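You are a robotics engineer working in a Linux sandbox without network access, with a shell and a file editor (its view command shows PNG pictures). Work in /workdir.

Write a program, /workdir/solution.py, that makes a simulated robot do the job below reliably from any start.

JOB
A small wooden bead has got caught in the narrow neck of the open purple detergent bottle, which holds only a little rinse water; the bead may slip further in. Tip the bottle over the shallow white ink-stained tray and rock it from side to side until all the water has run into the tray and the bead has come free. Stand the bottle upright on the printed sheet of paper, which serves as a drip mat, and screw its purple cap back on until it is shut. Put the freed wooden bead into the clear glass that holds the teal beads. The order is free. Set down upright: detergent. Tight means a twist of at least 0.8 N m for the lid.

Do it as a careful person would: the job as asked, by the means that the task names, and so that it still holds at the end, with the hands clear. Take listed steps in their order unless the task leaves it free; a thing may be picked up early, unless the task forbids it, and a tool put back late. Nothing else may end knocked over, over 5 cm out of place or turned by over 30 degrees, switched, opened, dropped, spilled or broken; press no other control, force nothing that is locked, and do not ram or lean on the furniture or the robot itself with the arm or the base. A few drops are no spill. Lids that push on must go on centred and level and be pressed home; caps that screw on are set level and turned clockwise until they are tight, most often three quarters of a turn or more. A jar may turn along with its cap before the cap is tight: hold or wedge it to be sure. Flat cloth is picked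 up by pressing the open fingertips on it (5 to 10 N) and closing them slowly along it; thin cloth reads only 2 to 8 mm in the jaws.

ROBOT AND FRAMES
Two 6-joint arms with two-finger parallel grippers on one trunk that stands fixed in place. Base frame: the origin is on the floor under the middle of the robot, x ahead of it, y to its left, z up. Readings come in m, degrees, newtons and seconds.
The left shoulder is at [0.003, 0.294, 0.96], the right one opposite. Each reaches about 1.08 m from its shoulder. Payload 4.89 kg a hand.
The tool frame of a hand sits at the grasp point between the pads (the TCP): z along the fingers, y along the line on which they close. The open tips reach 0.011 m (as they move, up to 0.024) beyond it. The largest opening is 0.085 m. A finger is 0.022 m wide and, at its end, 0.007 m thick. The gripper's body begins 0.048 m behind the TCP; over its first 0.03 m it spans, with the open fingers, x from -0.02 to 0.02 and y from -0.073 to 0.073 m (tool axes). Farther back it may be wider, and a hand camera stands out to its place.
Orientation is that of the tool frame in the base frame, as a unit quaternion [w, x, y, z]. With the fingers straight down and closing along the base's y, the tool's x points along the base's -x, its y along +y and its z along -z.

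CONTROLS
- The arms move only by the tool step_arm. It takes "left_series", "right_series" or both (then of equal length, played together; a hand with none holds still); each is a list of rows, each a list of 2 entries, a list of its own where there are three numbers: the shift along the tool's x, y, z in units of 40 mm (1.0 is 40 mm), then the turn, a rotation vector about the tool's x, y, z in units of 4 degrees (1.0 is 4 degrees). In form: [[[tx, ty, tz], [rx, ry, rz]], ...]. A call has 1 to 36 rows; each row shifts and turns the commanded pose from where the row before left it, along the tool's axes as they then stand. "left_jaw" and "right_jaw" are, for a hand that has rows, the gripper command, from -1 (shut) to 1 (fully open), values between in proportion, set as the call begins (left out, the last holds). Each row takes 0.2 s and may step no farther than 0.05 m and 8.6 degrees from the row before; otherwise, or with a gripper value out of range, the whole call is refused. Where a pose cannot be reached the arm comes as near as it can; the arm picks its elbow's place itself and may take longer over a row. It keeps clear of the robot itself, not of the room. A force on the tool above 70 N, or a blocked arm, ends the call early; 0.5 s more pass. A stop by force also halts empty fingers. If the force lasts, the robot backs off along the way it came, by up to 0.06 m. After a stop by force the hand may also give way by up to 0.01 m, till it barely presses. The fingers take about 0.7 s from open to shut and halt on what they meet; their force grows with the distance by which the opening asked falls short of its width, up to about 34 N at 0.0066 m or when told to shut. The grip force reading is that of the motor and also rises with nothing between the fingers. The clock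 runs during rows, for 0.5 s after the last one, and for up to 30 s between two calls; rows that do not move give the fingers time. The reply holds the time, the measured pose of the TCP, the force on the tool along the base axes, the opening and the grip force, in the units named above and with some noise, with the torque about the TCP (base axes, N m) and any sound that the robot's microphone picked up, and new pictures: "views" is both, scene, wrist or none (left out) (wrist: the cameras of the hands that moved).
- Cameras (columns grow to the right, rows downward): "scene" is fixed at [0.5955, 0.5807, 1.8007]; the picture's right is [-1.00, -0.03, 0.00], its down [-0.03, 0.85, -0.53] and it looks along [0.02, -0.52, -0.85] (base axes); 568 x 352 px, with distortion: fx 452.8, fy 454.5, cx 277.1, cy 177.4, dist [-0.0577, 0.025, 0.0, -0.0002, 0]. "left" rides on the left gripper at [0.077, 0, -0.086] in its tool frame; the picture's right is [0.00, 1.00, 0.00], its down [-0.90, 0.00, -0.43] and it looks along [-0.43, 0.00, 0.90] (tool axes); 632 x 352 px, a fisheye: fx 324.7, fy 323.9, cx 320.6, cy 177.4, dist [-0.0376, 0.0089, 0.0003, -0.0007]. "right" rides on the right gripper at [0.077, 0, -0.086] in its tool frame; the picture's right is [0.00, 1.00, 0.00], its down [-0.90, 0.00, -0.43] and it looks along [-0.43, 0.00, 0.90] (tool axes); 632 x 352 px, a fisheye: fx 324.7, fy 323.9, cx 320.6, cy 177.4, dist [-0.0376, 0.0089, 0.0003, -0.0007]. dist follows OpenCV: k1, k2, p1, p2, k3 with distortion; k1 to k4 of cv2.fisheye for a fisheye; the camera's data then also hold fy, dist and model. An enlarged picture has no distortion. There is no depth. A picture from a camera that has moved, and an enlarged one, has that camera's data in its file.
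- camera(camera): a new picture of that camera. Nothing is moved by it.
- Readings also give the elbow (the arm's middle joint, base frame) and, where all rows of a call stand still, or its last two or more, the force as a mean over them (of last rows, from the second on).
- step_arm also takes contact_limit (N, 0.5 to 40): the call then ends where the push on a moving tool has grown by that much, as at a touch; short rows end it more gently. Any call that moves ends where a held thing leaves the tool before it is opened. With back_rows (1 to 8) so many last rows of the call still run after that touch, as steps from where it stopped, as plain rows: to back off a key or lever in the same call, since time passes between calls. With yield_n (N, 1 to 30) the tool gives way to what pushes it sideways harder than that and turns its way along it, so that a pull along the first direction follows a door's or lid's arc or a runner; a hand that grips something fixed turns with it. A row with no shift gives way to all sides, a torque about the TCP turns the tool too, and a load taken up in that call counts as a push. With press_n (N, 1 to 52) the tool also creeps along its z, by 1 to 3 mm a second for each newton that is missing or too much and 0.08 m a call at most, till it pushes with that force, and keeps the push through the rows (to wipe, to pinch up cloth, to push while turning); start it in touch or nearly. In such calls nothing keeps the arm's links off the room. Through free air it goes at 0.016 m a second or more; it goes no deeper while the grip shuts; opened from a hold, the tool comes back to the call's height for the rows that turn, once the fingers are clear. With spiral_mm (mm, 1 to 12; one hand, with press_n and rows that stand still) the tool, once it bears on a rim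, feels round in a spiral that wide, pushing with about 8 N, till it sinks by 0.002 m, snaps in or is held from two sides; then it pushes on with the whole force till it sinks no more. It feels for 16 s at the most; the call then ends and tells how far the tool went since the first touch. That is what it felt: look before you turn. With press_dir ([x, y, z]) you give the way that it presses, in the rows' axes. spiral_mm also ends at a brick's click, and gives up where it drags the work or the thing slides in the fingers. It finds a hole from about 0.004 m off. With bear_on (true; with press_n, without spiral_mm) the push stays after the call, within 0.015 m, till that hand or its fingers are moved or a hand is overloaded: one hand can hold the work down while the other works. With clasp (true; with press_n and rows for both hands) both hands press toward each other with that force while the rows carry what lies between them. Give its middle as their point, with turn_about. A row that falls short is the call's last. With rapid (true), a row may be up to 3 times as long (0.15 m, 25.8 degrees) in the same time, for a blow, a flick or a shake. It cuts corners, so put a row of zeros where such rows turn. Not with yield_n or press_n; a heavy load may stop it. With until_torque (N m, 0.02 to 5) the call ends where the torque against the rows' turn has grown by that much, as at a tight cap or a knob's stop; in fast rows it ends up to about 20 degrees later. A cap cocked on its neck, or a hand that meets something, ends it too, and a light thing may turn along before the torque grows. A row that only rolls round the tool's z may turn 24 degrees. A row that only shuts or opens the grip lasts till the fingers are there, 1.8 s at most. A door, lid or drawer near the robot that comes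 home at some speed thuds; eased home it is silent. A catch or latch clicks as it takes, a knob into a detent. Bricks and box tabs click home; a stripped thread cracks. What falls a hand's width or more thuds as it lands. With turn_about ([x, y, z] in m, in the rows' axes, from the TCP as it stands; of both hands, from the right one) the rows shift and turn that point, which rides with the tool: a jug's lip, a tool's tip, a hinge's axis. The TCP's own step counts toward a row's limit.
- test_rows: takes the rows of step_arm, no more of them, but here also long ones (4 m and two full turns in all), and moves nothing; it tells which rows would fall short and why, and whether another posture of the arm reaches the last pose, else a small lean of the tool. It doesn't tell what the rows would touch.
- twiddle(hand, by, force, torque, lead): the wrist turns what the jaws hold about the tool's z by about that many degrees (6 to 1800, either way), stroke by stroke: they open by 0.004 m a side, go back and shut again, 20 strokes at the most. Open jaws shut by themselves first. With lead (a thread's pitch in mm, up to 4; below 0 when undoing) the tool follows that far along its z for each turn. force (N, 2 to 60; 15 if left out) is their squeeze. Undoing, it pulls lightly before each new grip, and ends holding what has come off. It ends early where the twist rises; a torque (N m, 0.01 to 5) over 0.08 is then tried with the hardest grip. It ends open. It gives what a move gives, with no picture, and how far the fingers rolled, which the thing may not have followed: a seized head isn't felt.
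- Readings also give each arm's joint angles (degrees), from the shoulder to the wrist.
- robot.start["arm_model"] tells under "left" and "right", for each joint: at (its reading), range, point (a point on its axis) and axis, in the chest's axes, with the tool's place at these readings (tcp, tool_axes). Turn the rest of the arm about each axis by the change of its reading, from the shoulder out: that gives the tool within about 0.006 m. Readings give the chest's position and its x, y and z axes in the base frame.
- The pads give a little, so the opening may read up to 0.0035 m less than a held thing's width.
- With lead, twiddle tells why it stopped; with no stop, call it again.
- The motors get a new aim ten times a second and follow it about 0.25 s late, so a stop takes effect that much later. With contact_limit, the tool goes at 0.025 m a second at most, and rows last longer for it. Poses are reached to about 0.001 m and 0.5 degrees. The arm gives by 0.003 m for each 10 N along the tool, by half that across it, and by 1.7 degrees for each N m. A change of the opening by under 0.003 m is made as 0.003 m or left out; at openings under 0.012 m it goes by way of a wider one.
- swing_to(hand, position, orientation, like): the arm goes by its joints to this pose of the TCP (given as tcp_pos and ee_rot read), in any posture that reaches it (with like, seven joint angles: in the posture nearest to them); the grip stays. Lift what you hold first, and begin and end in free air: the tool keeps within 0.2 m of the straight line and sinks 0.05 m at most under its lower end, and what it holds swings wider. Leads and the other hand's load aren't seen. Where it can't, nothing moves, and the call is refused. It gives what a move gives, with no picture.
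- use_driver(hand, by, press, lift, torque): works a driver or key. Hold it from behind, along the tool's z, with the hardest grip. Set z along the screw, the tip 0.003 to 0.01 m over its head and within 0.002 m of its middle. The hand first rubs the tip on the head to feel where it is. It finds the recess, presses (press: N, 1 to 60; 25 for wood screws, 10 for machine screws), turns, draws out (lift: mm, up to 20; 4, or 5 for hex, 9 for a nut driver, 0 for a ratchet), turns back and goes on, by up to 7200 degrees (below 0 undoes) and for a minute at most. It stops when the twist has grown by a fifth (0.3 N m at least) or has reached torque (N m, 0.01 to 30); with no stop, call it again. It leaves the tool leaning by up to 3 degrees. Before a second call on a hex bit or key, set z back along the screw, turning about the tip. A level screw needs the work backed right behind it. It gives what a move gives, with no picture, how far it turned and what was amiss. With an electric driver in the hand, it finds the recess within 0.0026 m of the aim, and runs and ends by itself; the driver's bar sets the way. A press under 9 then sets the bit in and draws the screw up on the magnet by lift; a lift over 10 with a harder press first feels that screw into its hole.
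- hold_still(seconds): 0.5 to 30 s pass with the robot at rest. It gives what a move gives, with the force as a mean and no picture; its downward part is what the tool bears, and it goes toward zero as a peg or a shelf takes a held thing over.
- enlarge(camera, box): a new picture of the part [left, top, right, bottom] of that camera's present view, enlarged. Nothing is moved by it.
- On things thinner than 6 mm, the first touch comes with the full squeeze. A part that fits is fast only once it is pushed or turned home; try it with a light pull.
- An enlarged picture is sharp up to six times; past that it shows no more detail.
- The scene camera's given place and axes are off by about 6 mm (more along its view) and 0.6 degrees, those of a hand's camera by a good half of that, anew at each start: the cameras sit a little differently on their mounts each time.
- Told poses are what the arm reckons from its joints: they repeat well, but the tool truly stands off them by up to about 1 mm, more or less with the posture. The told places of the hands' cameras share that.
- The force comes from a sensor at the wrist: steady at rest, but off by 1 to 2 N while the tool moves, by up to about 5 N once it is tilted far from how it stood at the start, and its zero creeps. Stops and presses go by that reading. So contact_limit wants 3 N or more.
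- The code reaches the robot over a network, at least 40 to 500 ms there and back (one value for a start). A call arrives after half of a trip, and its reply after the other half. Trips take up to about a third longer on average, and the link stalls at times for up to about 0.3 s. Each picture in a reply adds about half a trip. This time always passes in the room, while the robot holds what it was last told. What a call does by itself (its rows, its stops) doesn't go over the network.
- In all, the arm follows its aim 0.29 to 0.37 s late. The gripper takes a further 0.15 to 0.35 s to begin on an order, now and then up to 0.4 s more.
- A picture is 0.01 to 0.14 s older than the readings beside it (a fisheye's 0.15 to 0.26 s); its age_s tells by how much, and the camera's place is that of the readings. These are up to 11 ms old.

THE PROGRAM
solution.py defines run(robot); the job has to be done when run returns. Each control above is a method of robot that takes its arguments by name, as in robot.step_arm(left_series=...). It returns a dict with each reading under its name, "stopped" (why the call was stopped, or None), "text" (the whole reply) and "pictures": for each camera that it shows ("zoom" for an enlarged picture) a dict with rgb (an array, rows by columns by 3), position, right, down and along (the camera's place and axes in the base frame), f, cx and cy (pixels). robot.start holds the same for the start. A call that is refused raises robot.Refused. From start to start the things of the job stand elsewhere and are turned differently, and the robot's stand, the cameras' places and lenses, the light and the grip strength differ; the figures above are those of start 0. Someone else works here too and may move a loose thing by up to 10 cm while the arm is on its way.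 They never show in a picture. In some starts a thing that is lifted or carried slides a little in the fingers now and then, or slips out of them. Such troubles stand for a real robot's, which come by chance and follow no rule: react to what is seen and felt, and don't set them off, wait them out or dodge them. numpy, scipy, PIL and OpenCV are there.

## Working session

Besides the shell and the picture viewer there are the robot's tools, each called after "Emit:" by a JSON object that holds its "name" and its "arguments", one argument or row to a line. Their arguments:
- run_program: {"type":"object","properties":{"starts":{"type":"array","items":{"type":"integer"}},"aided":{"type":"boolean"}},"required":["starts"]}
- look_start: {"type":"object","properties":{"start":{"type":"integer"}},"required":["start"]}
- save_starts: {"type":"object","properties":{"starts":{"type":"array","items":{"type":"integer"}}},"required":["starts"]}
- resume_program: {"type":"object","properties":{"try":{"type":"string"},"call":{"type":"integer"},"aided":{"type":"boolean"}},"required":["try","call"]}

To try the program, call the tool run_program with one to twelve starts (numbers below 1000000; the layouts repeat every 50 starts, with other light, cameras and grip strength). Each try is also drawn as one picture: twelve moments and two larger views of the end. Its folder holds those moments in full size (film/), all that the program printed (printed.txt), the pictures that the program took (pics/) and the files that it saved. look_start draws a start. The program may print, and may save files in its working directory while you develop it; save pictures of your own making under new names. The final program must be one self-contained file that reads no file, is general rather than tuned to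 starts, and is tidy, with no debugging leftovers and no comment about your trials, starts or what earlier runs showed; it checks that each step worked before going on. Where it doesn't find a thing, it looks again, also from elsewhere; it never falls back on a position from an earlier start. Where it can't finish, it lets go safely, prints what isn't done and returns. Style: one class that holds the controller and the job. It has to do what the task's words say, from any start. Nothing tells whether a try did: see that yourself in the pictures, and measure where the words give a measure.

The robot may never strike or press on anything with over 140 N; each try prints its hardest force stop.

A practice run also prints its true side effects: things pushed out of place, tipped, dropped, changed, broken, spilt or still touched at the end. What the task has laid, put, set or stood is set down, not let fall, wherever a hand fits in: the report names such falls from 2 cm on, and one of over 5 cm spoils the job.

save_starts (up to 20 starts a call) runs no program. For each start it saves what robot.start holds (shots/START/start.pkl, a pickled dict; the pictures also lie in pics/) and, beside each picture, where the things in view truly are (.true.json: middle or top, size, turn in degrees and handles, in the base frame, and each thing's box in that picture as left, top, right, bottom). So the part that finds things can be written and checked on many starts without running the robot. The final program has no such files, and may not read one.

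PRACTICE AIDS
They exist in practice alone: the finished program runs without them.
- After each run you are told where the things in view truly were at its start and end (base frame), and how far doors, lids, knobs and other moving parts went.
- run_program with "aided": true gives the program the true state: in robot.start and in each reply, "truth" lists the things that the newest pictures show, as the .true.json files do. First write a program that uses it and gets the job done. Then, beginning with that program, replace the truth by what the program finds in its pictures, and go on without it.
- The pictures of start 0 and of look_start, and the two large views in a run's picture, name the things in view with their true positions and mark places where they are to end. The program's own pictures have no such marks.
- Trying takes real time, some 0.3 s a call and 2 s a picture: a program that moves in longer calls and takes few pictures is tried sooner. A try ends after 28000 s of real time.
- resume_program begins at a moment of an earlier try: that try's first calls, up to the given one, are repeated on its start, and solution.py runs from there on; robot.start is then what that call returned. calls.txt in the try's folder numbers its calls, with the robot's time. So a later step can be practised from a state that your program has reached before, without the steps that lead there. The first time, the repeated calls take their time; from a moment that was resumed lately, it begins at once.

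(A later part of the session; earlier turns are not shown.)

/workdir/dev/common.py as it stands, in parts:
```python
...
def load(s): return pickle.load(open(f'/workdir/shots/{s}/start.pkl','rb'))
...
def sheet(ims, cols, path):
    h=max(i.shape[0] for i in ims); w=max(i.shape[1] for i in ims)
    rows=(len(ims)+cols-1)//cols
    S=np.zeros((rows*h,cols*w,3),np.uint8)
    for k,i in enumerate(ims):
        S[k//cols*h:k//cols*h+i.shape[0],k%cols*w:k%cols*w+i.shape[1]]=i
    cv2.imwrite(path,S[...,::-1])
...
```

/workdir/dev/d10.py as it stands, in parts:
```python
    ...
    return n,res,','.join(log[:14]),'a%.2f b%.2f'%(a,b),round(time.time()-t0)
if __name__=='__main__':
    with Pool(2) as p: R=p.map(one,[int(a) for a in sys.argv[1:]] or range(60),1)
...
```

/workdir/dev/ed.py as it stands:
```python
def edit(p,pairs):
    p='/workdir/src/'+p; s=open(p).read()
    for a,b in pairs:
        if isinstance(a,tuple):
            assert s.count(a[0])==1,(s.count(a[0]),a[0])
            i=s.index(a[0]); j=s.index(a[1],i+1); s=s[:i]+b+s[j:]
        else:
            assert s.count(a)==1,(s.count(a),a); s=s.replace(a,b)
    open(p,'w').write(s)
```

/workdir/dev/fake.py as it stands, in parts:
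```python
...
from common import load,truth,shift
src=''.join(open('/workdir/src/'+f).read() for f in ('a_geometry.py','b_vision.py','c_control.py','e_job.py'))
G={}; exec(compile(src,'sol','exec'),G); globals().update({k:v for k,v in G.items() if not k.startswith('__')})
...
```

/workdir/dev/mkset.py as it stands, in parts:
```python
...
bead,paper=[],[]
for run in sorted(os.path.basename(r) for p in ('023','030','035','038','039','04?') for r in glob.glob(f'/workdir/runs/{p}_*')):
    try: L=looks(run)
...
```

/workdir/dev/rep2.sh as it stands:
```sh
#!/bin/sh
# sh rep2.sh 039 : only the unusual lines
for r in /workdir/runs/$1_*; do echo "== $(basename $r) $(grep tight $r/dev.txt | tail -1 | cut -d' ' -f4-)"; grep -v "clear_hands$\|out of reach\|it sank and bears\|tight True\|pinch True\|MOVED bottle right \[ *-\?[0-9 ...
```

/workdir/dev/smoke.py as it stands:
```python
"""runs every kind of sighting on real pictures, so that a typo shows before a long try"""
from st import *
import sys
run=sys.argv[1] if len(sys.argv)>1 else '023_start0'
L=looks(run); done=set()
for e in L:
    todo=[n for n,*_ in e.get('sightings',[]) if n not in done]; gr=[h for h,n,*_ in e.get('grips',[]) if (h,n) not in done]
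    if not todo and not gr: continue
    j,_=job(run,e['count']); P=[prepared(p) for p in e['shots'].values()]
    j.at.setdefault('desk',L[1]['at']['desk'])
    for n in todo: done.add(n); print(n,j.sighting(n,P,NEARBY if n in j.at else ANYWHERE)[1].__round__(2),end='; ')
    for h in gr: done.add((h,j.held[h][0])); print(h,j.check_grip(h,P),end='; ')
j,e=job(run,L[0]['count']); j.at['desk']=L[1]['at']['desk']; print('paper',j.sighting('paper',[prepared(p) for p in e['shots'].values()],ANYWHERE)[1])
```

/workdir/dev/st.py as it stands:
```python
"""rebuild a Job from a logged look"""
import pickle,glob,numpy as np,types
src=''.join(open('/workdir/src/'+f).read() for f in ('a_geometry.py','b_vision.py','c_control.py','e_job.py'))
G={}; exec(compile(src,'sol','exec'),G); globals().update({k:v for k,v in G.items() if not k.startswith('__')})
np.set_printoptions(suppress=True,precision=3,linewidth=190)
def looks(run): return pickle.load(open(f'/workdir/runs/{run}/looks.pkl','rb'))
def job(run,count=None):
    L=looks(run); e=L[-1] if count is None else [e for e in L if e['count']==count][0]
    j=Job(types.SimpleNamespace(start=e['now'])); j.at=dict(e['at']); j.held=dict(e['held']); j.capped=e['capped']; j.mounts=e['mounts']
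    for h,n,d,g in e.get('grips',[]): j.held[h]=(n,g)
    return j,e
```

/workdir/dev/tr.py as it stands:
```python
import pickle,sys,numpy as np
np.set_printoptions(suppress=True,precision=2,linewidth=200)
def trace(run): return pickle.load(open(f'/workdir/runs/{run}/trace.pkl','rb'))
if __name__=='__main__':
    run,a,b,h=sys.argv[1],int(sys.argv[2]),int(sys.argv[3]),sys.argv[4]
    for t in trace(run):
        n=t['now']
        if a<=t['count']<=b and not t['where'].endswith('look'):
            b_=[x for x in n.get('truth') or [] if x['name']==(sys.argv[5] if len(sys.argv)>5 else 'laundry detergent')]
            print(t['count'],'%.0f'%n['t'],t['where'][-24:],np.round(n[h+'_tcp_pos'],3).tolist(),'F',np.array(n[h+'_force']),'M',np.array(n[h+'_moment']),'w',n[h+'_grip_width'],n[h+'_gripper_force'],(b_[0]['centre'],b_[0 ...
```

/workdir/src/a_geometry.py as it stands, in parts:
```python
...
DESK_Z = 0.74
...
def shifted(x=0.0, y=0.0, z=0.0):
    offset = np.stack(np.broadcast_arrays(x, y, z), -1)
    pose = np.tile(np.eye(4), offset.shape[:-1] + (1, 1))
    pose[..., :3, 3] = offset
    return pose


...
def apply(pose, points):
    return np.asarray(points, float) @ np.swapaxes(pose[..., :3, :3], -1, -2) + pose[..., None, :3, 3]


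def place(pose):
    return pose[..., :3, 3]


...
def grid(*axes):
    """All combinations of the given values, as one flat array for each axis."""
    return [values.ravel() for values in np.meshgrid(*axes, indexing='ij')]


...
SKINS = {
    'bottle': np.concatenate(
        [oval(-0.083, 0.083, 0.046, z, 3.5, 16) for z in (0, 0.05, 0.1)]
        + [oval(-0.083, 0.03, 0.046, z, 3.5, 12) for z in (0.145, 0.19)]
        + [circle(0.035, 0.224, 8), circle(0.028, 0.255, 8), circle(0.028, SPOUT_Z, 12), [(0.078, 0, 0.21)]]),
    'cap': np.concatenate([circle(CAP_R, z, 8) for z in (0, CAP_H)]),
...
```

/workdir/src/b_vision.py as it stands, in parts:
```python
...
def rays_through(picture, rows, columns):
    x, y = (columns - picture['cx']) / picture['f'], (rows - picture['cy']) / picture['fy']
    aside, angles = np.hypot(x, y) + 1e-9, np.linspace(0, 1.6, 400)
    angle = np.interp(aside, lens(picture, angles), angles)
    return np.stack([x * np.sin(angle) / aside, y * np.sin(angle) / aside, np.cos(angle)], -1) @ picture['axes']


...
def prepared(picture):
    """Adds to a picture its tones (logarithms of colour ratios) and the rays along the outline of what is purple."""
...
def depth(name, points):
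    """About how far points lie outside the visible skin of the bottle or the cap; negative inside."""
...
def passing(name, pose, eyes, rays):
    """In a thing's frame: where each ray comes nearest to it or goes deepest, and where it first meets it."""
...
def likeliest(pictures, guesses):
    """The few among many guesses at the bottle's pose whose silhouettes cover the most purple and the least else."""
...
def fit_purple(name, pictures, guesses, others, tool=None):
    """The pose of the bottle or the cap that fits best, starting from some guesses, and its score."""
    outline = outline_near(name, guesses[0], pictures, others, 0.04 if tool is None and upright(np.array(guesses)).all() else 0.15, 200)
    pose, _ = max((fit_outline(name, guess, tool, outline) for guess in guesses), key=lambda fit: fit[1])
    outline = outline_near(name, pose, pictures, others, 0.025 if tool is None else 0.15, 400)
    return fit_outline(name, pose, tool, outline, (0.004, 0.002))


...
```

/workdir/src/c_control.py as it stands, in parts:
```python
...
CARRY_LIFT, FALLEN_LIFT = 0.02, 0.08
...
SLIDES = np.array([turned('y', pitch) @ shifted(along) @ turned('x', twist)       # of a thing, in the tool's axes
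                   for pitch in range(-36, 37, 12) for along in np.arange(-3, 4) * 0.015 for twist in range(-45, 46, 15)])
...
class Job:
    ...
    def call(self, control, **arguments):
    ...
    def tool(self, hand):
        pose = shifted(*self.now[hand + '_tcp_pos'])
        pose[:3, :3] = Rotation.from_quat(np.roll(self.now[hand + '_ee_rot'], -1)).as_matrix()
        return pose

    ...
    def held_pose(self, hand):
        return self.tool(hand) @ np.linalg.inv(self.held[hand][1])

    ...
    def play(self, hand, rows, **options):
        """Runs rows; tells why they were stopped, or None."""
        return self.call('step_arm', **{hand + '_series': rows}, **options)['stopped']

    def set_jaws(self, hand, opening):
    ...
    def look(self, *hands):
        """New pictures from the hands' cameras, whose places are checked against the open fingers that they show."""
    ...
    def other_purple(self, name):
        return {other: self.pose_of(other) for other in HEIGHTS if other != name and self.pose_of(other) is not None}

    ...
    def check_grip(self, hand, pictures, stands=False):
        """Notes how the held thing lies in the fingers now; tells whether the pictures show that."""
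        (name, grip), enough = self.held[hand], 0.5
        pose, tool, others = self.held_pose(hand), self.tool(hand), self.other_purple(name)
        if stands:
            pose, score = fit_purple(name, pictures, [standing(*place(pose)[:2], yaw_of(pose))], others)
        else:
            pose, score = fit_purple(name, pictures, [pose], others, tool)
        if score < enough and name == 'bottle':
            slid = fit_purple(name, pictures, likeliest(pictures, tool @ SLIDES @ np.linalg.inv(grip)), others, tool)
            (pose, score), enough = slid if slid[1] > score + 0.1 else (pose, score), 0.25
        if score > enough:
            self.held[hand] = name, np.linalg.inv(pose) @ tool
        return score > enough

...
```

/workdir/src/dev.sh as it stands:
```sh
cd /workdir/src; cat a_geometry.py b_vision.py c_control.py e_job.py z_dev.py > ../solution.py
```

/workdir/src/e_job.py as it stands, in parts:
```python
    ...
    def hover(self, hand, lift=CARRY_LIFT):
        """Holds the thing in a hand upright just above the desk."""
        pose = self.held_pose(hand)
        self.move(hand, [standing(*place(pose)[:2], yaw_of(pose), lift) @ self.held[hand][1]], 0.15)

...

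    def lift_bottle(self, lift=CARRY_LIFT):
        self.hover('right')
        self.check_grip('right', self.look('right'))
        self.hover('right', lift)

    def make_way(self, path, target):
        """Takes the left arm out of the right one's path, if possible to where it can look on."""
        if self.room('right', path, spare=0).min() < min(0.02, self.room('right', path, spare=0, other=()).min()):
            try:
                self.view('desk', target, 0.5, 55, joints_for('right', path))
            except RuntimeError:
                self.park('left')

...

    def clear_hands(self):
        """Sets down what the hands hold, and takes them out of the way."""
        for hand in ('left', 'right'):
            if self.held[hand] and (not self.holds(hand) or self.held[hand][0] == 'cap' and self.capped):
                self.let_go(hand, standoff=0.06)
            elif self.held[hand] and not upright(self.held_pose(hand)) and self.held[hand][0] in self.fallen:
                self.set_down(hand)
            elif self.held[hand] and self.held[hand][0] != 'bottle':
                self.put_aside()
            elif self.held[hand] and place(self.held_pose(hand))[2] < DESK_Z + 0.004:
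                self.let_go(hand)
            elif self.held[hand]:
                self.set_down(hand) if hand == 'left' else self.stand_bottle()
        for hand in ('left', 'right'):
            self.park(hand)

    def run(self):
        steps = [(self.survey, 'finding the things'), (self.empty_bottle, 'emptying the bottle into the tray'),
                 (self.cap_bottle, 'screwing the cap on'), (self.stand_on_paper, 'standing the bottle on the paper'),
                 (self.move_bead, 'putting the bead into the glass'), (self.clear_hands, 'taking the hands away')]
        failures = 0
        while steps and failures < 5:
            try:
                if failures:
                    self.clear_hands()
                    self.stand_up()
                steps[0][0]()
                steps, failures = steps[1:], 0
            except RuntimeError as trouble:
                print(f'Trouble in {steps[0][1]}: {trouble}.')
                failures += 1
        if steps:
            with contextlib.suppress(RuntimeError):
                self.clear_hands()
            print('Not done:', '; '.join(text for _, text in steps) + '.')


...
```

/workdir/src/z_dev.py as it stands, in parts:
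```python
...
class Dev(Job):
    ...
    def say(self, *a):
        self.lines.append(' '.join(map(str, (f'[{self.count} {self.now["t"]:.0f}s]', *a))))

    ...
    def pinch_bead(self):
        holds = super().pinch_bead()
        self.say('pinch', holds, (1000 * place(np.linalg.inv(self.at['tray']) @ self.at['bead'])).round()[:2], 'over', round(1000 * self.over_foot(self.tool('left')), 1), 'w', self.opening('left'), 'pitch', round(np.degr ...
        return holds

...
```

```bash
cd /workdir/dev; sh rep2.sh 042 10
```

```text
== 042_start100 True -99 1.09 0.2474 spirals 1
== 042_start127 True -101 1.11 0.2452 spirals 1
[4 6s] OFF bottle [13. -0.  0.] -2 0.52
[18 47s] TEXT _bottle/take_handle/turn_bottle/transfer ['stopped in row 16 (left hand): the held thing left the tool; the commanded pose is 
[18 47s] MOVED bottle left [19. 14. 37.] tilt 2 _bottle/take_handle/turn_bottle/transfer
[19 49s] MOVED bottle left [ 3.  9. -6.] tilt 2 clear_hands/clear_hands/set_down/hover
[106 275s] TEXT cap_bottle/lift_cap ['stopped in row 8 (left hand): the held thing left the tool; the commanded pose is now the measured one
[106 275s] MOVED cap left [-116. -111.  109.] tilt 180 cap_bottle/lift_cap
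== 042_start130 True -100 1.03 0.2474 spirals 1
[18 48s] MOVED bottle left [4. 0. 5.] tilt 0 ndle/turn_bottle/transfer/set_down/hover
[144 399s] Traceback (most recent call last):
  File "solution.py", line 1634, in run
    super().run()
    ~~~~~~~~~~~^^
  File "solution.py", line 1517, in run
    steps[0][0]()
    ~~~~~~~~~~~^^
  File "solution.py", line 1391, in move_bead
    if not self.take_bead():
== 042_start131 True -101 1.09 0.2458 spirals 0
== 042_start132 True -104 1.07 0.2479 spirals 1
== 042_start133 True -104 1.07 0.247 spirals 0
== 042_start134 True -98 1.03 0.2477 spirals 0
== 042_start135 True -103 1.08 0.2471 spirals 1
[99 262s] GRIP left cap kept [ 2. -1. -0.]
== 042_start136 True -100 1.05 0.2477 spirals 1
[71 193s] TEXT cap_bottle/bring_cap/go_to_any ['heard: thud', 'stopped in row 10 (left hand): the held thing left the tool; the commanded po
[71 193s] MOVED cap left [ 13. -22. 154.] tilt 0 cap_bottle/bring_cap/go_to_any
[72 197s] MOVED cap left [  64.  123. -115.] tilt 0 ar_hands/clear_hands/put_aside/go_to_any
[73 202s] MOVED cap left [ -0.   0. -42.] tilt 0 r_hands/clear_hands/put_aside/touch_down
[144 389s] MOVED bottle right [-19.   0. -12.] tilt 2 stand_on_paper/lift_bottle/hover
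[146 393s] MOVED bottle right [-12.   0. -13.] tilt 9 stand_on_paper/lift_bottle/hover
[151 409s] GRIP right bottle  [ 4.  6. 18.]
[152 414s] MOVED paper None [4. 4. 0.] tilt None stand_on_paper/set_down/hover
[153 416s] MOVED paper None [5. 9. 0.] tilt None stand_on_paper/set_down/touch_down
== 042_start137 True -100 1.04 0.2435 spirals 1
[89 251s] MOVED cap left [-1.  0. -6.] tilt 0 cap_bottle/bring_cap/go_to_any
== 042_start138 True -98 1.07 0.2432 spirals 1
[86 238s] MOVED cap left [ 1. -1. -6.] tilt 0 cap_bottle/lift_cap
== 042_start139 True -111 1.0 0.2473 spirals 0
```

```bash
cd /workdir/dev; python3 tr.py 042_start127 15 26 left | cut -c1-200;  python3 tr.py 042_start136 70 75 left lid | cut -c1-200; python3 tr.py 042_start136 143 156 right | cut -c1-200
```

```text
15 39 bottle/transfer/close_on [0.924, 0.063, 1.0] F [-2.5  0.7  0.3] M [-0.15 -0.31 -0.07] w 0.0853 0.0 ([0.923, 0.062, 0.881], 0)
16 41 ansfer/close_on/set_jaws [0.923, 0.063, 1.001] F [-2.5 -0.1  0.2] M [-0.08 -0.31 -0.02] w 0.0521 36.9 ([0.923, 0.062, 0.882], 0)
17 43 dle/turn_bottle/transfer [0.923, 0.063, 1.02] F [-1.9  0.3 -2. ] M [-0.08 -0.28 -0.03] w 0.0521 36.3 ([0.923, 0.062, 0.901], 0)
18 47 dle/turn_bottle/transfer [0.881, 0.007, 1.044] F [-1.5  0.3  2. ] M [-0.07 -0.03  0.03] w 0.0143 2.0 ([0.891, 0.018, 0.883], 2)
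19 49 ear_hands/set_down/hover [0.88, 0.005, 1.041] F [-6.7 -5.7 31.3] M [-0.3  -0.31  0.04] w 0.0043 33.9 ([0.891, 0.023, 0.883], 2)
20 52 ar_hands/let_go/set_jaws [0.881, 0.005, 1.041] F [-2.6  0.   1.2] M [-0.03 -0.22  0.1 ] w 0.0853 0.0 ([0.887, 0.022, 0.881], 0)
21 54 hands/clear_hands/let_go [0.851, 0.02, 1.07] F [-1.5 -0.3  0.9] M [ 0.01 -0.12  0.09] w 0.0853 0.0 ([0.887, 0.022, 0.881], 0)
22 60 ear_hands/park/go_to_any [0.42, 0.361, 1.149] F [ 0.1 -0.4  0.5] M [0.07 0.01 0.02] w 0.0853 0.1 ([0.887, 0.022, 0.881], 0)
23 61 ear_hands/park/go_to_any [0.42, 0.361, 1.149] F [-0.1 -0.4  0.9] M [ 0.08 -0.02  0.  ] w 0.0853 0.1 ([0.887, 0.022, 0.881], 0)
24 67 up/search/view/go_to_any [0.828, 0.104, 1.1] F [-1.2 -0.2  2. ] M [ 0.1  -0.07  0.08] w 0.0853 0.0 ([0.887, 0.022, 0.881], 0)
26 74 le/search/view/go_to_any [0.7, 0.363, 0.978] F [ 2.2 -0.1 -0.8] M [0.08 0.32 0.  ] w 0.0853 0.1 ([0.887, 0.022, 0.881], 0)
70 191 cap_bottle/lift_cap [0.776, 0.07, 0.876] F [-0.8  0.2 -1. ] M [-0.01 -0.13  0.  ] w 0.0579 41.5 ([0.776, 0.069, 0.87], 0)
71 193 ttle/bring_cap/go_to_any [0.763, 0.097, 0.921] F [-1.3  0.8 -0.8] M [-0.08 -0.19  0.01] w 0.0349 1.9 ([0.74, 0.085, 0.76], 0)
72 197 ands/put_aside/go_to_any [0.724, -0.041, 0.806] F [-0.5  0.8 -0.5] M [-0.11 -0.06  0.02] w 0.0 33.9 ([0.74, 0.085, 0.76], 0)
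73 202 nds/put_aside/touch_down [0.724, -0.041, 0.764] F [-0.4  1.   0.5] M [-0.15 -0.08  0.02] w 0.0 33.5 ([0.74, 0.085, 0.76], 0)
74 206 ut_aside/let_go/set_jaws [0.724, -0.041, 0.764] F [-0.5  0.7 -0.4] M [-0.1  -0.07  0.01] w 0.0851 0.0 ([0.74, 0.085, 0.76], 0)
75 209 r_hands/put_aside/let_go [0.724, -0.041, 0.854] F [-0.5  0.8 -0.9] M [-0.09 -0.07  0.  ] w 0.0851 0.0 ([0.74, 0.085, 0.76], 0)
144 389 _paper/lift_bottle/hover [0.473, 0.278, 0.917] F [ 0.  -3.1  3.5] M [-0.34  0.44  0.25] w 0.025 38.2 ([0.515, 0.311, 0.884], 2)
146 393 _paper/lift_bottle/hover [0.464, 0.272, 0.952] F [-0.1 -3.1  2.6] M [-0.39  0.54  0.29] w 0.0288 29.7 ([0.498, 0.296, 0.911], 9)
147 396 /make_way/view/go_to_any [0.464, 0.272, 0.952] F [-0.2 -3.   2.5] M [-0.37  0.54  0.28] w 0.0288 30.5 ([0.498, 0.296, 0.911], 9)
148 403 ry_to_paper/carry_to_any [0.712, 0.001, 0.968] F [-0.3 -2.6  2.6] M [-0.43  0.53  0.23] w 0.0285 30.0 ([0.745, 0.028, 0.927], 9)
149 409 ry_to_paper/carry_to_any [0.978, -0.253, 0.952] F [-0.8 -3.4  3.6] M [-0.61  0.54  0.18] w 0.0285 30.1 ([1.008, -0.222, 0.911], 9)
152 414 _on_paper/set_down/hover [0.976, -0.256, 0.924] F [-0.9 -3.9  5.9] M [-0.58  0.5   0.2 ] w 0.0285 29.8 ([1.007, -0.223, 0.887], 6)
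153 416 aper/set_down/touch_down [0.975, -0.256, 0.918] F [-0.6 -3.6  4. ] M [-0.65  0.57  0.23] w 0.0275 31.2 ([1.007, -0.221, 0.884], 2)
154 419 set_down/let_go/set_jaws [0.976, -0.256, 0.919] F [-0.5 -3.6  5.5] M [-0.6   0.53  0.22] w 0.0851 0.1 ([1.013, -0.227, 0.882], 0)
155 422 on_paper/set_down/let_go [0.922, -0.328, 0.918] F [-0.5 -3.4  5.3] M [-0.58  0.52  0.2 ] w 0.0851 0.1 ([1.013, -0.227, 0.882], 0)
```

```bash
cd /workdir/dev; export OMP_NUM_THREADS=1 OPENBLAS_NUM_THREADS=1; cat > gev2.py <<'E'
"""in-hand fits of the right hand's bottle: kept guess against the slid guesses"""
from st import *
import os,sys
from multiprocessing import Pool
def items():
    out=[]
    for run in sorted(os.path.basename(r) for p in ('039','04?') for r in glob.glob(f'/workdir/runs/{p}_*')):
        L=looks(run); n=0
        for e in L:
            for h,name,d,g in e.get('grips',[]):
                if h=='right' and name=='bottle' and d is not None and e['held']['right'] and list(e['shots'])in(['right'],['left','right']):
                    T=Job(types.SimpleNamespace(start=e['now'])).tool('right'); old=T@np.linalg.inv(e['held']['right'][1])
                    moved=np.linalg.norm(place(old@shifted(z=.1415))-e['true']['bottle']['centre'])
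                    n+=1
                    if moved>.009 or np.linalg.norm(d)>8 or n%9==0: out.append((run,{k:e[k] for k in('count','now','at','held','capped','true','mounts')},e['shots']['right']))
    return out
def one(it):
    run,e,shot=it
    j=Job(types.SimpleNamespace(start=e['now'])); j.at=dict(e['at']); j.held=dict(e['held']); j.capped=e['capped']
    P=[prepared(shot)]; grip=j.held['right'][1]; tool=j.tool('right'); others=j.other_purple('bottle')
    err=lambda p: round(1000*np.linalg.norm(place(p@shifted(z=.1415))-e['true']['bottle']['centre']))
    a=fit_purple('bottle',P,[j.held_pose('right')],others,tool); b=fit_purple('bottle',P,likeliest(P,tool@SLIDES@np.linalg.inv(grip)),others,tool)
    j.check_grip('right',P)
    return run[2:].replace('_start',':'),e['count'],'C'*e['capped'],err(tool@np.linalg.inv(grip)),'keep',err(a[0]),round(float(a[1]),2),'slid',err(b[0]),round(float(b[1]),2),'now',err(j.held_pose('right'))
if __name__=='__main__':
    I=items(); pickle.dump(I,open('/tmp/grips.pkl','wb'))
    with Pool(2) as p: R=p.map(one,I)
    for r in R:
        if max(r[5],r[8],r[11])>8: print(*r)
    print(len(R),'mean now',np.mean([r[11] for r in R]),'best-of',np.mean([r[5] if r[6]>r[9]-.05 else r[8] for r in R]))
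E
time python3 gev2.py
```

```text
9:106 41  42 keep 41 0.06 slid 3 0.63 now 3
9:106 43  42 keep 42 0.04 slid 4 0.59 now 4
9:106 45  10 keep 6 0.58 slid 11 0.59 now 6
9:106 73  3 keep 3 0.68 slid 13 0.47 now 3
9:106 98  26 keep 22 0.27 slid 3 0.62 now 3
9:106 128  1 keep 3 0.71 slid 14 0.49 now 3
9:117 19  23 keep 12 0.34 slid 34 0.23 now 12
9:117 23  12 keep 7 0.54 slid 18 0.36 now 7
9:118 176  4 keep 3 0.66 slid 11 0.43 now 3
9:118 341  3 keep 5 0.73 slid 13 0.56 now 5
9:120 43  33 keep 32 0.23 slid 2 0.62 now 2
9:120 45  33 keep 32 0.24 slid 2 0.64 now 2
9:120 74  2 keep 1 0.7 slid 11 0.51 now 1
9:120 130  1 keep 2 0.69 slid 11 0.52 now 2
9:122 19  1 keep 8 0.74 slid 23 0.45 now 8
9:122 108 C 7 keep 8 0.66 slid 15 0.52 now 8
9:123 119 C 12 keep 3 0.69 slid 23 0.46 now 3
1:106 35  23 keep 13 0.41 slid 72 0.22 now 13
1:106 39  13 keep 11 0.4 slid 24 0.23 now 11
1:106 47  15 keep 3 0.7 slid 11 0.46 now 3
1:106 71  5 keep 3 0.64 slid 15 0.44 now 3
1:106 78  51 keep 50 0.18 slid 5 0.57 now 5
1:106 80  51 keep 51 0.18 slid 5 0.57 now 5
1:125 121 C 10 keep 2 0.73 slid 11 0.5 now 2
2:131 35  0 keep 9 0.73 slid 37 0.45 now 9
2:131 39  9 keep 9 0.72 slid 20 0.5 now 9
2:131 45  11 keep 9 0.55 slid 19 0.4 now 9
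2:131 48  9 keep 10 0.46 slid 17 0.28 now 10
2:131 52  10 keep 9 0.52 slid 19 0.39 now 9
2:131 55  9 keep 9 0.56 slid 9 0.56 now 9
2:131 58  9 keep 10 0.61 slid 10 0.61 now 10
2:131 64  14 keep 10 0.6 slid 19 0.35 now 10
2:131 66  13 keep 9 0.61 slid 25 0.33 now 9
2:131 116 C 10 keep 9 0.65 slid 9 0.63 now 9
2:131 121 C 9 keep 9 0.69 slid 30 0.42 now 9
2:134 106 C 11 keep 3 0.6 slid 19 0.31 now 3
2:136 145 C 26 keep 10 0.45 slid 52 0.26 now 10
2:136 151 C 26 keep 19 0.37 slid 38 0.31 now 19
2:139 66  6 keep 9 0.72 slid 13 0.57 now 9
91 mean now 4.571428571428571 best-of 4.538461538461538
real	0m42.581s
user	1m18.572s
sys	0m1.397s
```

```bash
cd /workdir/dev; export OMP_NUM_THREADS=1 OPENBLAS_NUM_THREADS=1; cat > gev3.py <<'E'
from st import *
import os,sys,time
from multiprocessing import Pool
I=pickle.load(open('/tmp/grips.pkl','rb'))
def one(it):
    run,e,shot=it
    j=Job(types.SimpleNamespace(start=e['now'])); j.at=dict(e['at']); j.held=dict(e['held']); j.capped=e['capped']
    P=[prepared(shot)]; grip=j.held['right'][1]; tool=j.tool('right'); others=j.other_purple('bottle')
    err=lambda p: round(1000*np.linalg.norm(place(p@shifted(z=.1415))-e['true']['bottle']['centre']))
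    a=fit_purple('bottle',P,[j.held_pose('right')],others,tool)
    x,z=grid([-.015,0,.015],[-.015,0,.015]); t=time.time()
    b=fit_purple('bottle',P,tool@shifted(x,0,z)@np.linalg.inv(tool)@a[0],others,tool); t=time.time()-t
    return run[2:].replace('_start',':'),e['count'],'C'*e['capped'],err(tool@np.linalg.inv(grip)),'keep',err(a[0]),round(float(a[1]),2),'near',err(b[0]),round(float(b[1]),2),round(t,1)
with Pool(2) as p: R=p.map(one,I)
for r in R:
    if max(r[5],r[8])>7 and r[5]<30: print(*r)
E
time python3 gev3.py; python3 - <<'E'
from st import *
from common import sheet
import cv2
I=pickle.load(open('/tmp/grips.pkl','rb')); ims=[]
for run,e,shot in I:
    if (run[-3:],e['count']) in (('136',145),('136',151),('106',35),('131',35)) and run[:2]=='04':
        j=Job(types.SimpleNamespace(start=e['now'])); j.at=dict(e['at']); j.held=dict(e['held']); j.capped=e['capped']
        P=prepared(shot); pose,s=fit_purple('bottle',[P],[j.held_pose('right')],{},j.tool('right'))
        im=shot['rgb'].copy()
        r,c=np.mgrid[:352:2,:632:2]; rays=rays_through(P,r.ravel(),c.ravel()); m=depth('bottle',passing('bottle',pose,np.broadcast_to(P['position'],rays.shape),rays)[0]).reshape(r.shape)<0
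        edge=m&~ndimage.binary_erosion(m); im[r[edge],c[edge]]=(0,255,0); im[r[edge]+1,c[edge]]=(0,255,0); ims.append(im)
sheet(ims,2,'/tmp/o.png')
E
```

```text
9:106 98  26 keep 22 0.27 near 6 0.55 0.5
9:117 19  23 keep 12 0.34 near 3 0.69 0.5
9:118 42  4 keep 5 0.59 near 12 0.54 0.6
9:122 19  1 keep 8 0.74 near 8 0.74 0.5
9:122 108 C 7 keep 8 0.66 near 8 0.66 0.5
1:106 35  23 keep 13 0.41 near 4 0.67 0.5
1:106 39  13 keep 11 0.4 near 4 0.64 0.4
2:131 35  0 keep 9 0.73 near 9 0.73 0.5
2:131 39  9 keep 9 0.72 near 9 0.72 0.5
2:131 42  13 keep 8 0.64 near 9 0.64 0.5
2:131 45  11 keep 9 0.55 near 9 0.54 0.5
2:131 48  9 keep 10 0.46 near 10 0.46 0.5
2:131 52  10 keep 9 0.52 near 9 0.52 0.6
2:131 55  9 keep 9 0.56 near 9 0.56 0.5
2:131 58  9 keep 10 0.61 near 10 0.6 0.5
2:131 64  14 keep 10 0.6 near 10 0.6 0.5
2:131 66  13 keep 9 0.61 near 9 0.61 0.4
2:131 116 C 10 keep 9 0.65 near 9 0.65 0.5
2:131 121 C 9 keep 9 0.69 near 9 0.68 0.6
2:136 145 C 26 keep 10 0.45 near 2 0.57 0.5
2:136 151 C 26 keep 19 0.37 near 6 0.62 0.4
2:139 66  6 keep 9 0.72 near 9 0.72 0.5
real	0m35.532s
user	1m3.992s
sys	0m1.412s
```

View /tmp/o.png

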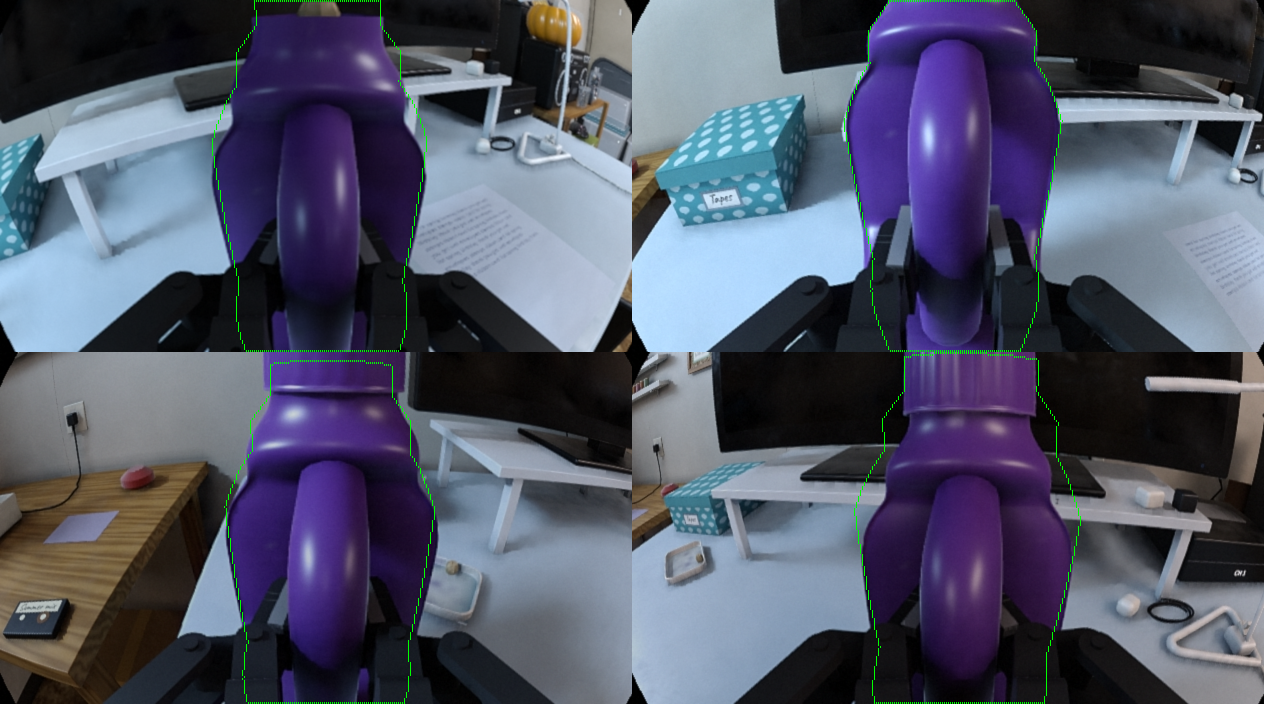

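```bash
cd /workdir/dev; export OMP_NUM_THREADS=1 OPENBLAS_NUM_THREADS=1; python3 - <<'E'
from ed import edit
edit('c_control.py',[
("""        return self.call('step_arm', **{hand + '_series': rows}, **options)['stopped']
""","""        stopped = self.call('step_arm', **{hand + '_series': rows}, **options)['stopped']
        if 'left the tool' in (stopped or ''):
            self.call('hold_still', seconds=1.5)        # the fingers take that long to shut on nothing
        return stopped
"""),
("""            slid = fit_purple(name, pictures, likeliest(pictures, tool @ SLIDES @ np.linalg.inv(grip)), others, tool)
""","""            x, z = grid(*[(-0.015, 0, 0.015)] * 2)
            near = tool @ shifted(x, 0, z) @ np.linalg.inv(tool) @ pose
            slid = fit_purple(name, pictures, [*likeliest(pictures, tool @ SLIDES @ np.linalg.inv(grip)), *near], others, tool)
"""),
])
edit('e_job.py',[
(("    def lift_bottle(self","    def make_way"),'''    def lift_bottle(self, lift=CARRY_LIFT):
        """Lifts the bottle till it hangs upright at that height, however it slides in the fingers."""
        for _ in range(4):
            self.hover('right', lift)
            self.check_grip('right', self.look('right'))
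            if apply(self.held_pose('right'), SKINS['bottle'])[:, 2].min() > DESK_Z + lift - 0.007:
                return
        raise RuntimeError('the bottle keeps sliding in the fingers')

'''),
("            except RuntimeError as trouble:\n","            except Exception as trouble:\n"),
("            with contextlib.suppress(RuntimeError):","            with contextlib.suppress(Exception):"),
])
edit('z_dev.py',[("round(np.degrees(np.arcsin(-self.tool('left')[2, 2])))","round(np.degrees(np.arcsin(min(1, -self.tool('left')[2, 2]))))"),
("    def clear_hands(self):\n        self.say('clear_hands')\n","    def clear_hands(self):\n        self.say('clear_hands')\n")])
E
python3 gev2.py | awk '$NF>10 || /mean/'; python3 fake.py 0 4 | cut -c1-100; cd ..; sh src/dev.sh; cd dev; python3 smoke.py | tail -3
```

```text
91 mean now 4.065934065934066 best-of 4.538461538461538
0 ok cpu 4.5 simt 319 calls 96 pics 49 ['left bottle p55 0.26', 'pour 60 -1 12 [0.059 0.051 0.043]']
1 ok cpu 5.0 simt 318 calls 96 pics 49 ['left bottle p55 0.01', 'pour 10 1 3 [0.061 0.052 0.043]']
2 ok cpu 4.9 simt 320 calls 97 pics 49 ['left bottle p55 0.03', 'pour 70 -1 12 [0.059 0.051 0.043]']
3 ok cpu 5.1 simt 331 calls 99 pics 49 ['left bottle p55 0.01', 'pour 70 -1 40 [0.074 0.053 0.043]']
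bottle 0.74; cap 0.83; tray 0.55; glass 0.67; right True; bead 0.91; left True; paper 0.6736223
```

Emit:
{"name": "run_program", "arguments": {
  "starts": [101,102,103,104,107,111,112,113,116,119,121,130],
  "aided": true
}}

```text
start 101: the program ran to its end; ended at 416 s after 148 calls; force stops 0; side effects: desk sheet was pushed out of place; picture: runs/043_start101/film.png
truly, at the start (base frame, m): laundry detergent middle [0.832, 0.126, 0.881], turned 161.0 degrees; mixing tray middle [0.592, 0.238, 0.748], turned 89.0 degrees; paper sheet middle [1.047, -0.177, 0.74], its own corners [[0.87, -0.187, 0.74], [1.012, -0.35, 0.74], [1.223, -0.167, 0.74], [1.081, -0.004, 0.74]], 100% lying open; wooden bead middle [0.841, 0.123, 0.99], turned 71.0 degrees; bead jar middle [0.635, 0.431, 0.786], turned 171.0 degrees
truly, at the end (base frame, m): laundry detergent middle [1.044, -0.175, 0.882], turned -136.0 degrees; mixing tray middle [0.592, 0.238, 0.748], turned 89.0 degrees; paper sheet middle [1.095, -0.226, 0.74], its own corners [[0.923, -0.189, 0.74], [1.016, -0.384, 0.74], [1.268, -0.263, 0.74], [1.174, -0.068, 0.74]], 100% lying open; wooden bead middle [0.648, 0.445, 0.766], turned 31.0 degrees; bead jar middle [0.635, 0.431, 0.786], turned 171.0 degrees

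start 102: the program ran to its end; ended at 378 s after 150 calls; force stops 0; side effects: none; picture: runs/043_start102/film.png
truly, at the start (base frame, m): laundry detergent middle [0.844, 0.009, 0.881], turned -42.0 degrees; mixing tray middle [0.744, 0.147, 0.748], turned 31.0 degrees; paper sheet middle [1.011, -0.212, 0.74], its own corners [[0.835, -0.222, 0.74], [0.977, -0.385, 0.74], [1.187, -0.202, 0.74], [1.046, -0.039, 0.74]], 100% lying open; wooden bead middle [0.836, 0.016, 0.99], turned -132.0 degrees; bead jar middle [0.546, 0.438, 0.786], turned -160.0 degrees
truly, at the end (base frame, m): laundry detergent middle [1.009, -0.209, 0.882], turned -140.0 degrees; mixing tray middle [0.744, 0.147, 0.748], turned 31.0 degrees; paper sheet middle [1.011, -0.212, 0.74], its own corners [[0.835, -0.222, 0.74], [0.977, -0.385, 0.74], [1.187, -0.202, 0.74], [1.045, -0.039, 0.74]], 100% lying open; wooden bead middle [0.55, 0.451, 0.766], turned 56.0 degrees; bead jar middle [0.546, 0.438, 0.786], turned -160.0 degrees

start 103: the program ran to its end; ended at 399 s after 153 calls; force stops 0; side effects: none; picture: runs/043_start103/film.png
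truly, at the start (base frame, m): laundry detergent middle [0.9, 0.013, 0.881], turned -26.0 degrees; mixing tray middle [0.735, 0.176, 0.748], turned -39.0 degrees; paper sheet middle [1.011, -0.212, 0.74], its own corners [[0.835, -0.222, 0.74], [0.977, -0.385, 0.74], [1.187, -0.202, 0.74], [1.046, -0.039, 0.74]], 100% lying open; wooden bead middle [0.891, 0.018, 0.99], turned -116.0 degrees; bead jar middle [0.566, 0.125, 0.786], turned 161.0 degrees
truly, at the end (base frame, m): laundry detergent middle [1.008, -0.213, 0.882], turned -141.0 degrees; mixing tray middle [0.735, 0.176, 0.748], turned -39.0 degrees; paper sheet middle [1.012, -0.211, 0.74], its own corners [[0.836, -0.221, 0.74], [0.978, -0.384, 0.74], [1.188, -0.201, 0.74], [1.047, -0.038, 0.74]], 100% lying open; wooden bead middle [0.558, 0.122, 0.767], turned -156.0 degrees; bead jar middle [0.566, 0.125, 0.786], turned 161.0 degrees

start 104: the program ran to its end; ended at 350 s after 148 calls; force stops 0; side effects: none; picture: runs/043_start104/film.png
truly, at the start (base frame, m): laundry detergent middle [0.902, 0.035, 0.881], turned 152.0 degrees; mixing tray middle [0.648, 0.086, 0.748], turned 61.0 degrees; paper sheet middle [1.047, -0.247, 0.74], its own corners [[0.87, -0.258, 0.74], [1.012, -0.421, 0.74], [1.223, -0.237, 0.74], [1.081, -0.074, 0.74]], 100% lying open; wooden bead middle [0.91, 0.03, 0.99], turned 62.0 degrees; bead jar middle [0.689, 0.337, 0.786], turned -57.0 degrees
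truly, at the end (base frame, m): laundry detergent middle [1.046, -0.25, 0.882], turned -140.0 degrees; mixing tray middle [0.648, 0.086, 0.748], turned 61.0 degrees; paper sheet middle [1.049, -0.247, 0.74], its own corners [[0.873, -0.256, 0.74], [1.014, -0.42, 0.74], [1.225, -0.237, 0.74], [1.084, -0.074, 0.74]], 100% lying open; wooden bead middle [0.705, 0.343, 0.766], turned 95.0 degrees; bead jar middle [0.69, 0.337, 0.786], turned -57.0 degrees; cassette tape middle [0.332, 0.573, 0.765], turned -33.0 degrees

start 107: the program ran to its end; ended at 534 s after 184 calls; force stops 0; side effects: none; picture: runs/043_start107/film.png
truly, at the start (base frame, m): laundry detergent middle [0.882, -0.009, 0.881], turned 45.0 degrees; mixing tray middle [0.754, 0.378, 0.748], turned -8.0 degrees; paper sheet middle [1.047, -0.177, 0.74], its own corners [[0.87, -0.187, 0.74], [1.012, -0.35, 0.74], [1.223, -0.167, 0.74], [1.081, -0.004, 0.74]], 100% lying open; wooden bead middle [0.875, -0.016, 0.99], turned -46.0 degrees; bead jar middle [0.549, 0.309, 0.786], turned -26.0 degrees
truly, at the end (base frame, m): laundry detergent middle [1.04, -0.176, 0.882], turned -140.0 degrees; mixing tray middle [0.754, 0.378, 0.748], turned -8.0 degrees; paper sheet middle [1.048, -0.176, 0.74], its own corners [[0.872, -0.187, 0.74], [1.014, -0.35, 0.74], [1.224, -0.166, 0.74], [1.082, -0.003, 0.74]], 100% lying open; wooden bead middle [0.558, 0.309, 0.767], turned 160.0 degrees; bead jar middle [0.549, 0.309, 0.786], turned -26.0 degrees
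Trouble in emptying the bottle into the tray: the bottle has slid in the fingers.

start 111: the program ran to its end; ended at 496 s after 184 calls; force stops 0; side effects: none; picture: runs/043_start111/film.png
truly, at the start (base frame, m): laundry detergent middle [0.906, 0.036, 0.881], turned 121.0 degrees; mixing tray middle [0.522, 0.19, 0.748], turned 116.0 degrees; paper sheet middle [1.011, -0.212, 0.74], its own corners [[0.835, -0.222, 0.74], [0.977, -0.385, 0.74], [1.187, -0.202, 0.74], [1.046, -0.039, 0.74]], 100% lying open; wooden bead middle [0.911, 0.028, 0.99], turned 31.0 degrees; bead jar middle [0.491, 0.386, 0.786], turned 20.0 degrees
truly, at the end (base frame, m): laundry detergent middle [1.003, -0.225, 0.884], turned -139.0 degrees; mixing tray middle [0.521, 0.191, 0.748], turned 116.0 degrees; paper sheet middle [1.012, -0.211, 0.74], its own corners [[0.836, -0.22, 0.74], [0.976, -0.384, 0.74], [1.188, -0.202, 0.74], [1.047, -0.038, 0.74]], 100% lying open; wooden bead middle [0.496, 0.378, 0.767], turned 10.0 degrees; bead jar middle [0.491, 0.386, 0.786], turned 20.0 degrees
Trouble in emptying the bottle into the tray: the bottle has slid in the fingers.

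start 112: the program ran to its end; ended at 462 s after 163 calls; force stops 0; side effects: none; picture: runs/043_start112/film.png
truly, at the start (base frame, m): laundry detergent middle [0.859, 0.04, 0.881], turned 74.0 degrees; mixing tray middle [0.643, 0.416, 0.748], turned 137.0 degrees; paper sheet middle [1.011, -0.212, 0.74], its own corners [[0.835, -0.222, 0.74], [0.977, -0.385, 0.74], [1.187, -0.202, 0.74], [1.046, -0.039, 0.74]], 100% lying open; wooden bead middle [0.856, 0.031, 0.99], turned -16.0 degrees; bead jar middle [0.485, 0.376, 0.786], turned -127.0 degrees
truly, at the end (base frame, m): laundry detergent middle [1.008, -0.216, 0.882], turned -140.0 degrees; mixing tray middle [0.643, 0.416, 0.748], turned 137.0 degrees; paper sheet middle [1.012, -0.212, 0.74], its own corners [[0.836, -0.222, 0.74], [0.977, -0.385, 0.74], [1.188, -0.202, 0.74], [1.046, -0.039, 0.74]], 100% lying open; wooden bead middle [0.475, 0.382, 0.768], turned 60.0 degrees; bead jar middle [0.485, 0.376, 0.786], turned -127.0 degrees

start 113: the program ran to its end; ended at 400 s after 156 calls; force stops 0; side effects: none; picture: runs/043_start113/film.png
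truly, at the start (base frame, m): laundry detergent middle [0.984, 0.079, 0.881], turned 33.0 degrees; mixing tray middle [0.824, 0.166, 0.748], turned -143.0 degrees; paper sheet middle [1.082, -0.212, 0.74], its own corners [[0.906, -0.222, 0.74], [1.047, -0.385, 0.74], [1.258, -0.202, 0.74], [1.116, -0.039, 0.74]], 100% lying open; wooden bead middle [0.976, 0.074, 0.99], turned -57.0 degrees; bead jar middle [0.741, 0.349, 0.786], turned -53.0 degrees
truly, at the end (base frame, m): laundry detergent middle [1.084, -0.214, 0.882], turned -152.0 degrees; mixing tray middle [0.824, 0.166, 0.748], turned -143.0 degrees; paper sheet middle [1.081, -0.213, 0.74], its own corners [[0.904, -0.223, 0.74], [1.046, -0.386, 0.74], [1.257, -0.203, 0.74], [1.115, -0.04, 0.74]], 100% lying open; wooden bead middle [0.744, 0.348, 0.767], turned -138.0 degrees; bead jar middle [0.741, 0.349, 0.786], turned -53.0 degrees

start 116: the program ran to its end; ended at 371 s after 147 calls; force stops 0; side effects: none; picture: runs/043_start116/film.png
truly, at the start (base frame, m): laundry detergent middle [0.804, -0.118, 0.881], turned 110.0 degrees; mixing tray middle [0.728, 0.14, 0.748], turned 127.0 degrees; paper sheet middle [1.011, -0.212, 0.74], its own corners [[0.835, -0.222, 0.74], [0.977, -0.385, 0.74], [1.187, -0.202, 0.74], [1.046, -0.039, 0.74]], 100% lying open; wooden bead middle [0.807, -0.127, 0.99], turned 20.0 degrees; bead jar middle [0.646, 0.333, 0.786], turned 20.0 degrees
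truly, at the end (base frame, m): laundry detergent middle [1.011, -0.207, 0.882], turned -132.0 degrees; mixing tray middle [0.728, 0.14, 0.748], turned 127.0 degrees; paper sheet middle [1.011, -0.211, 0.74], its own corners [[0.835, -0.221, 0.74], [0.977, -0.384, 0.74], [1.187, -0.201, 0.74], [1.046, -0.038, 0.74]], 100% lying open; wooden bead middle [0.643, 0.338, 0.766], turned 176.0 degrees; bead jar middle [0.646, 0.333, 0.786], turned 20.0 degrees

start 119: the program ran to its end; ended at 604 s after 227 calls; force stops 0; side effects: none; picture: runs/043_start119/film.png
truly, at the start (base frame, m): laundry detergent middle [0.969, 0.04, 0.881], turned 27.0 degrees; mixing tray middle [0.677, 0.222, 0.748], turned -63.0 degrees; paper sheet middle [1.011, -0.212, 0.74], its own corners [[0.835, -0.222, 0.74], [0.977, -0.385, 0.74], [1.187, -0.202, 0.74], [1.046, -0.039, 0.74]], 100% lying open; wooden bead middle [0.961, 0.036, 0.99], turned -63.0 degrees; bead jar middle [0.487, 0.292, 0.786], turned -25.0 degrees
truly, at the end (base frame, m): laundry detergent middle [0.998, -0.218, 0.882], turned -138.0 degrees; mixing tray middle [0.655, 0.231, 0.748], turned -62.0 degrees; paper sheet middle [1.012, -0.212, 0.74], its own corners [[0.836, -0.222, 0.74], [0.978, -0.385, 0.74], [1.189, -0.202, 0.74], [1.047, -0.039, 0.74]], 100% lying open; wooden bead middle [0.491, 0.286, 0.766], turned -25.0 degrees; bead jar middle [0.487, 0.292, 0.786], turned -25.0 degrees
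Trouble in emptying the bottle into the tray: the right arm was stopped (stopped in row 14 (right hand): the held thing left the tool; the commanded pose is now the measured one).

start 121: the program ran to its end; ended at 411 s after 152 calls; force stops 0; side effects: none; picture: runs/043_start121/film.png
truly, at the start (base frame, m): laundry detergent middle [0.827, -0.081, 0.881], turned -97.0 degrees; mixing tray middle [0.836, 0.187, 0.748], turned -71.0 degrees; paper sheet middle [1.011, -0.212, 0.74], its own corners [[0.835, -0.222, 0.74], [0.977, -0.385, 0.74], [1.187, -0.202, 0.74], [1.046, -0.039, 0.74]], 100% lying open; wooden bead middle [0.828, -0.071, 0.99], turned 173.0 degrees; bead jar middle [0.583, 0.378, 0.786], turned -27.0 degrees
truly, at the end (base frame, m): laundry detergent middle [1.006, -0.211, 0.882], turned -140.0 degrees; mixing tray middle [0.836, 0.187, 0.748], turned -71.0 degrees; paper sheet middle [1.013, -0.211, 0.74], its own corners [[0.837, -0.222, 0.74], [0.978, -0.385, 0.74], [1.189, -0.201, 0.74], [1.047, -0.038, 0.74]], 100% lying open; wooden bead middle [0.594, 0.361, 0.767], turned -134.0 degrees; bead jar middle [0.583, 0.378, 0.786], turned -27.0 degrees

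start 130: the program ran to its end; ended at 439 s after 154 calls; force stops 0; side effects: none; picture: runs/043_start130/film.png
truly, at the start (base frame, m): laundry detergent middle [0.833, 0.047, 0.881], turned 149.0 degrees; mixing tray middle [0.68, 0.214, 0.748], turned 149.0 degrees; paper sheet middle [1.011, -0.212, 0.74], its own corners [[0.835, -0.222, 0.74], [0.977, -0.385, 0.74], [1.187, -0.202, 0.74], [1.046, -0.039, 0.74]], 100% lying open; wooden bead middle [0.841, 0.041, 0.99], turned 58.0 degrees; bead jar middle [0.528, 0.147, 0.786], turned -41.0 degrees
truly, at the end (base frame, m): laundry detergent middle [1.021, -0.219, 0.882], turned -130.0 degrees; mixing tray middle [0.68, 0.214, 0.748], turned 149.0 degrees; paper sheet middle [1.015, -0.21, 0.74], its own corners [[0.839, -0.224, 0.74], [0.985, -0.383, 0.74], [1.191, -0.196, 0.74], [1.046, -0.036, 0.74]], 100% lying open; wooden bead middle [0.529, 0.153, 0.767], turned -51.0 degrees; bead jar middle [0.528, 0.147, 0.786], turned -41.0 degrees
```

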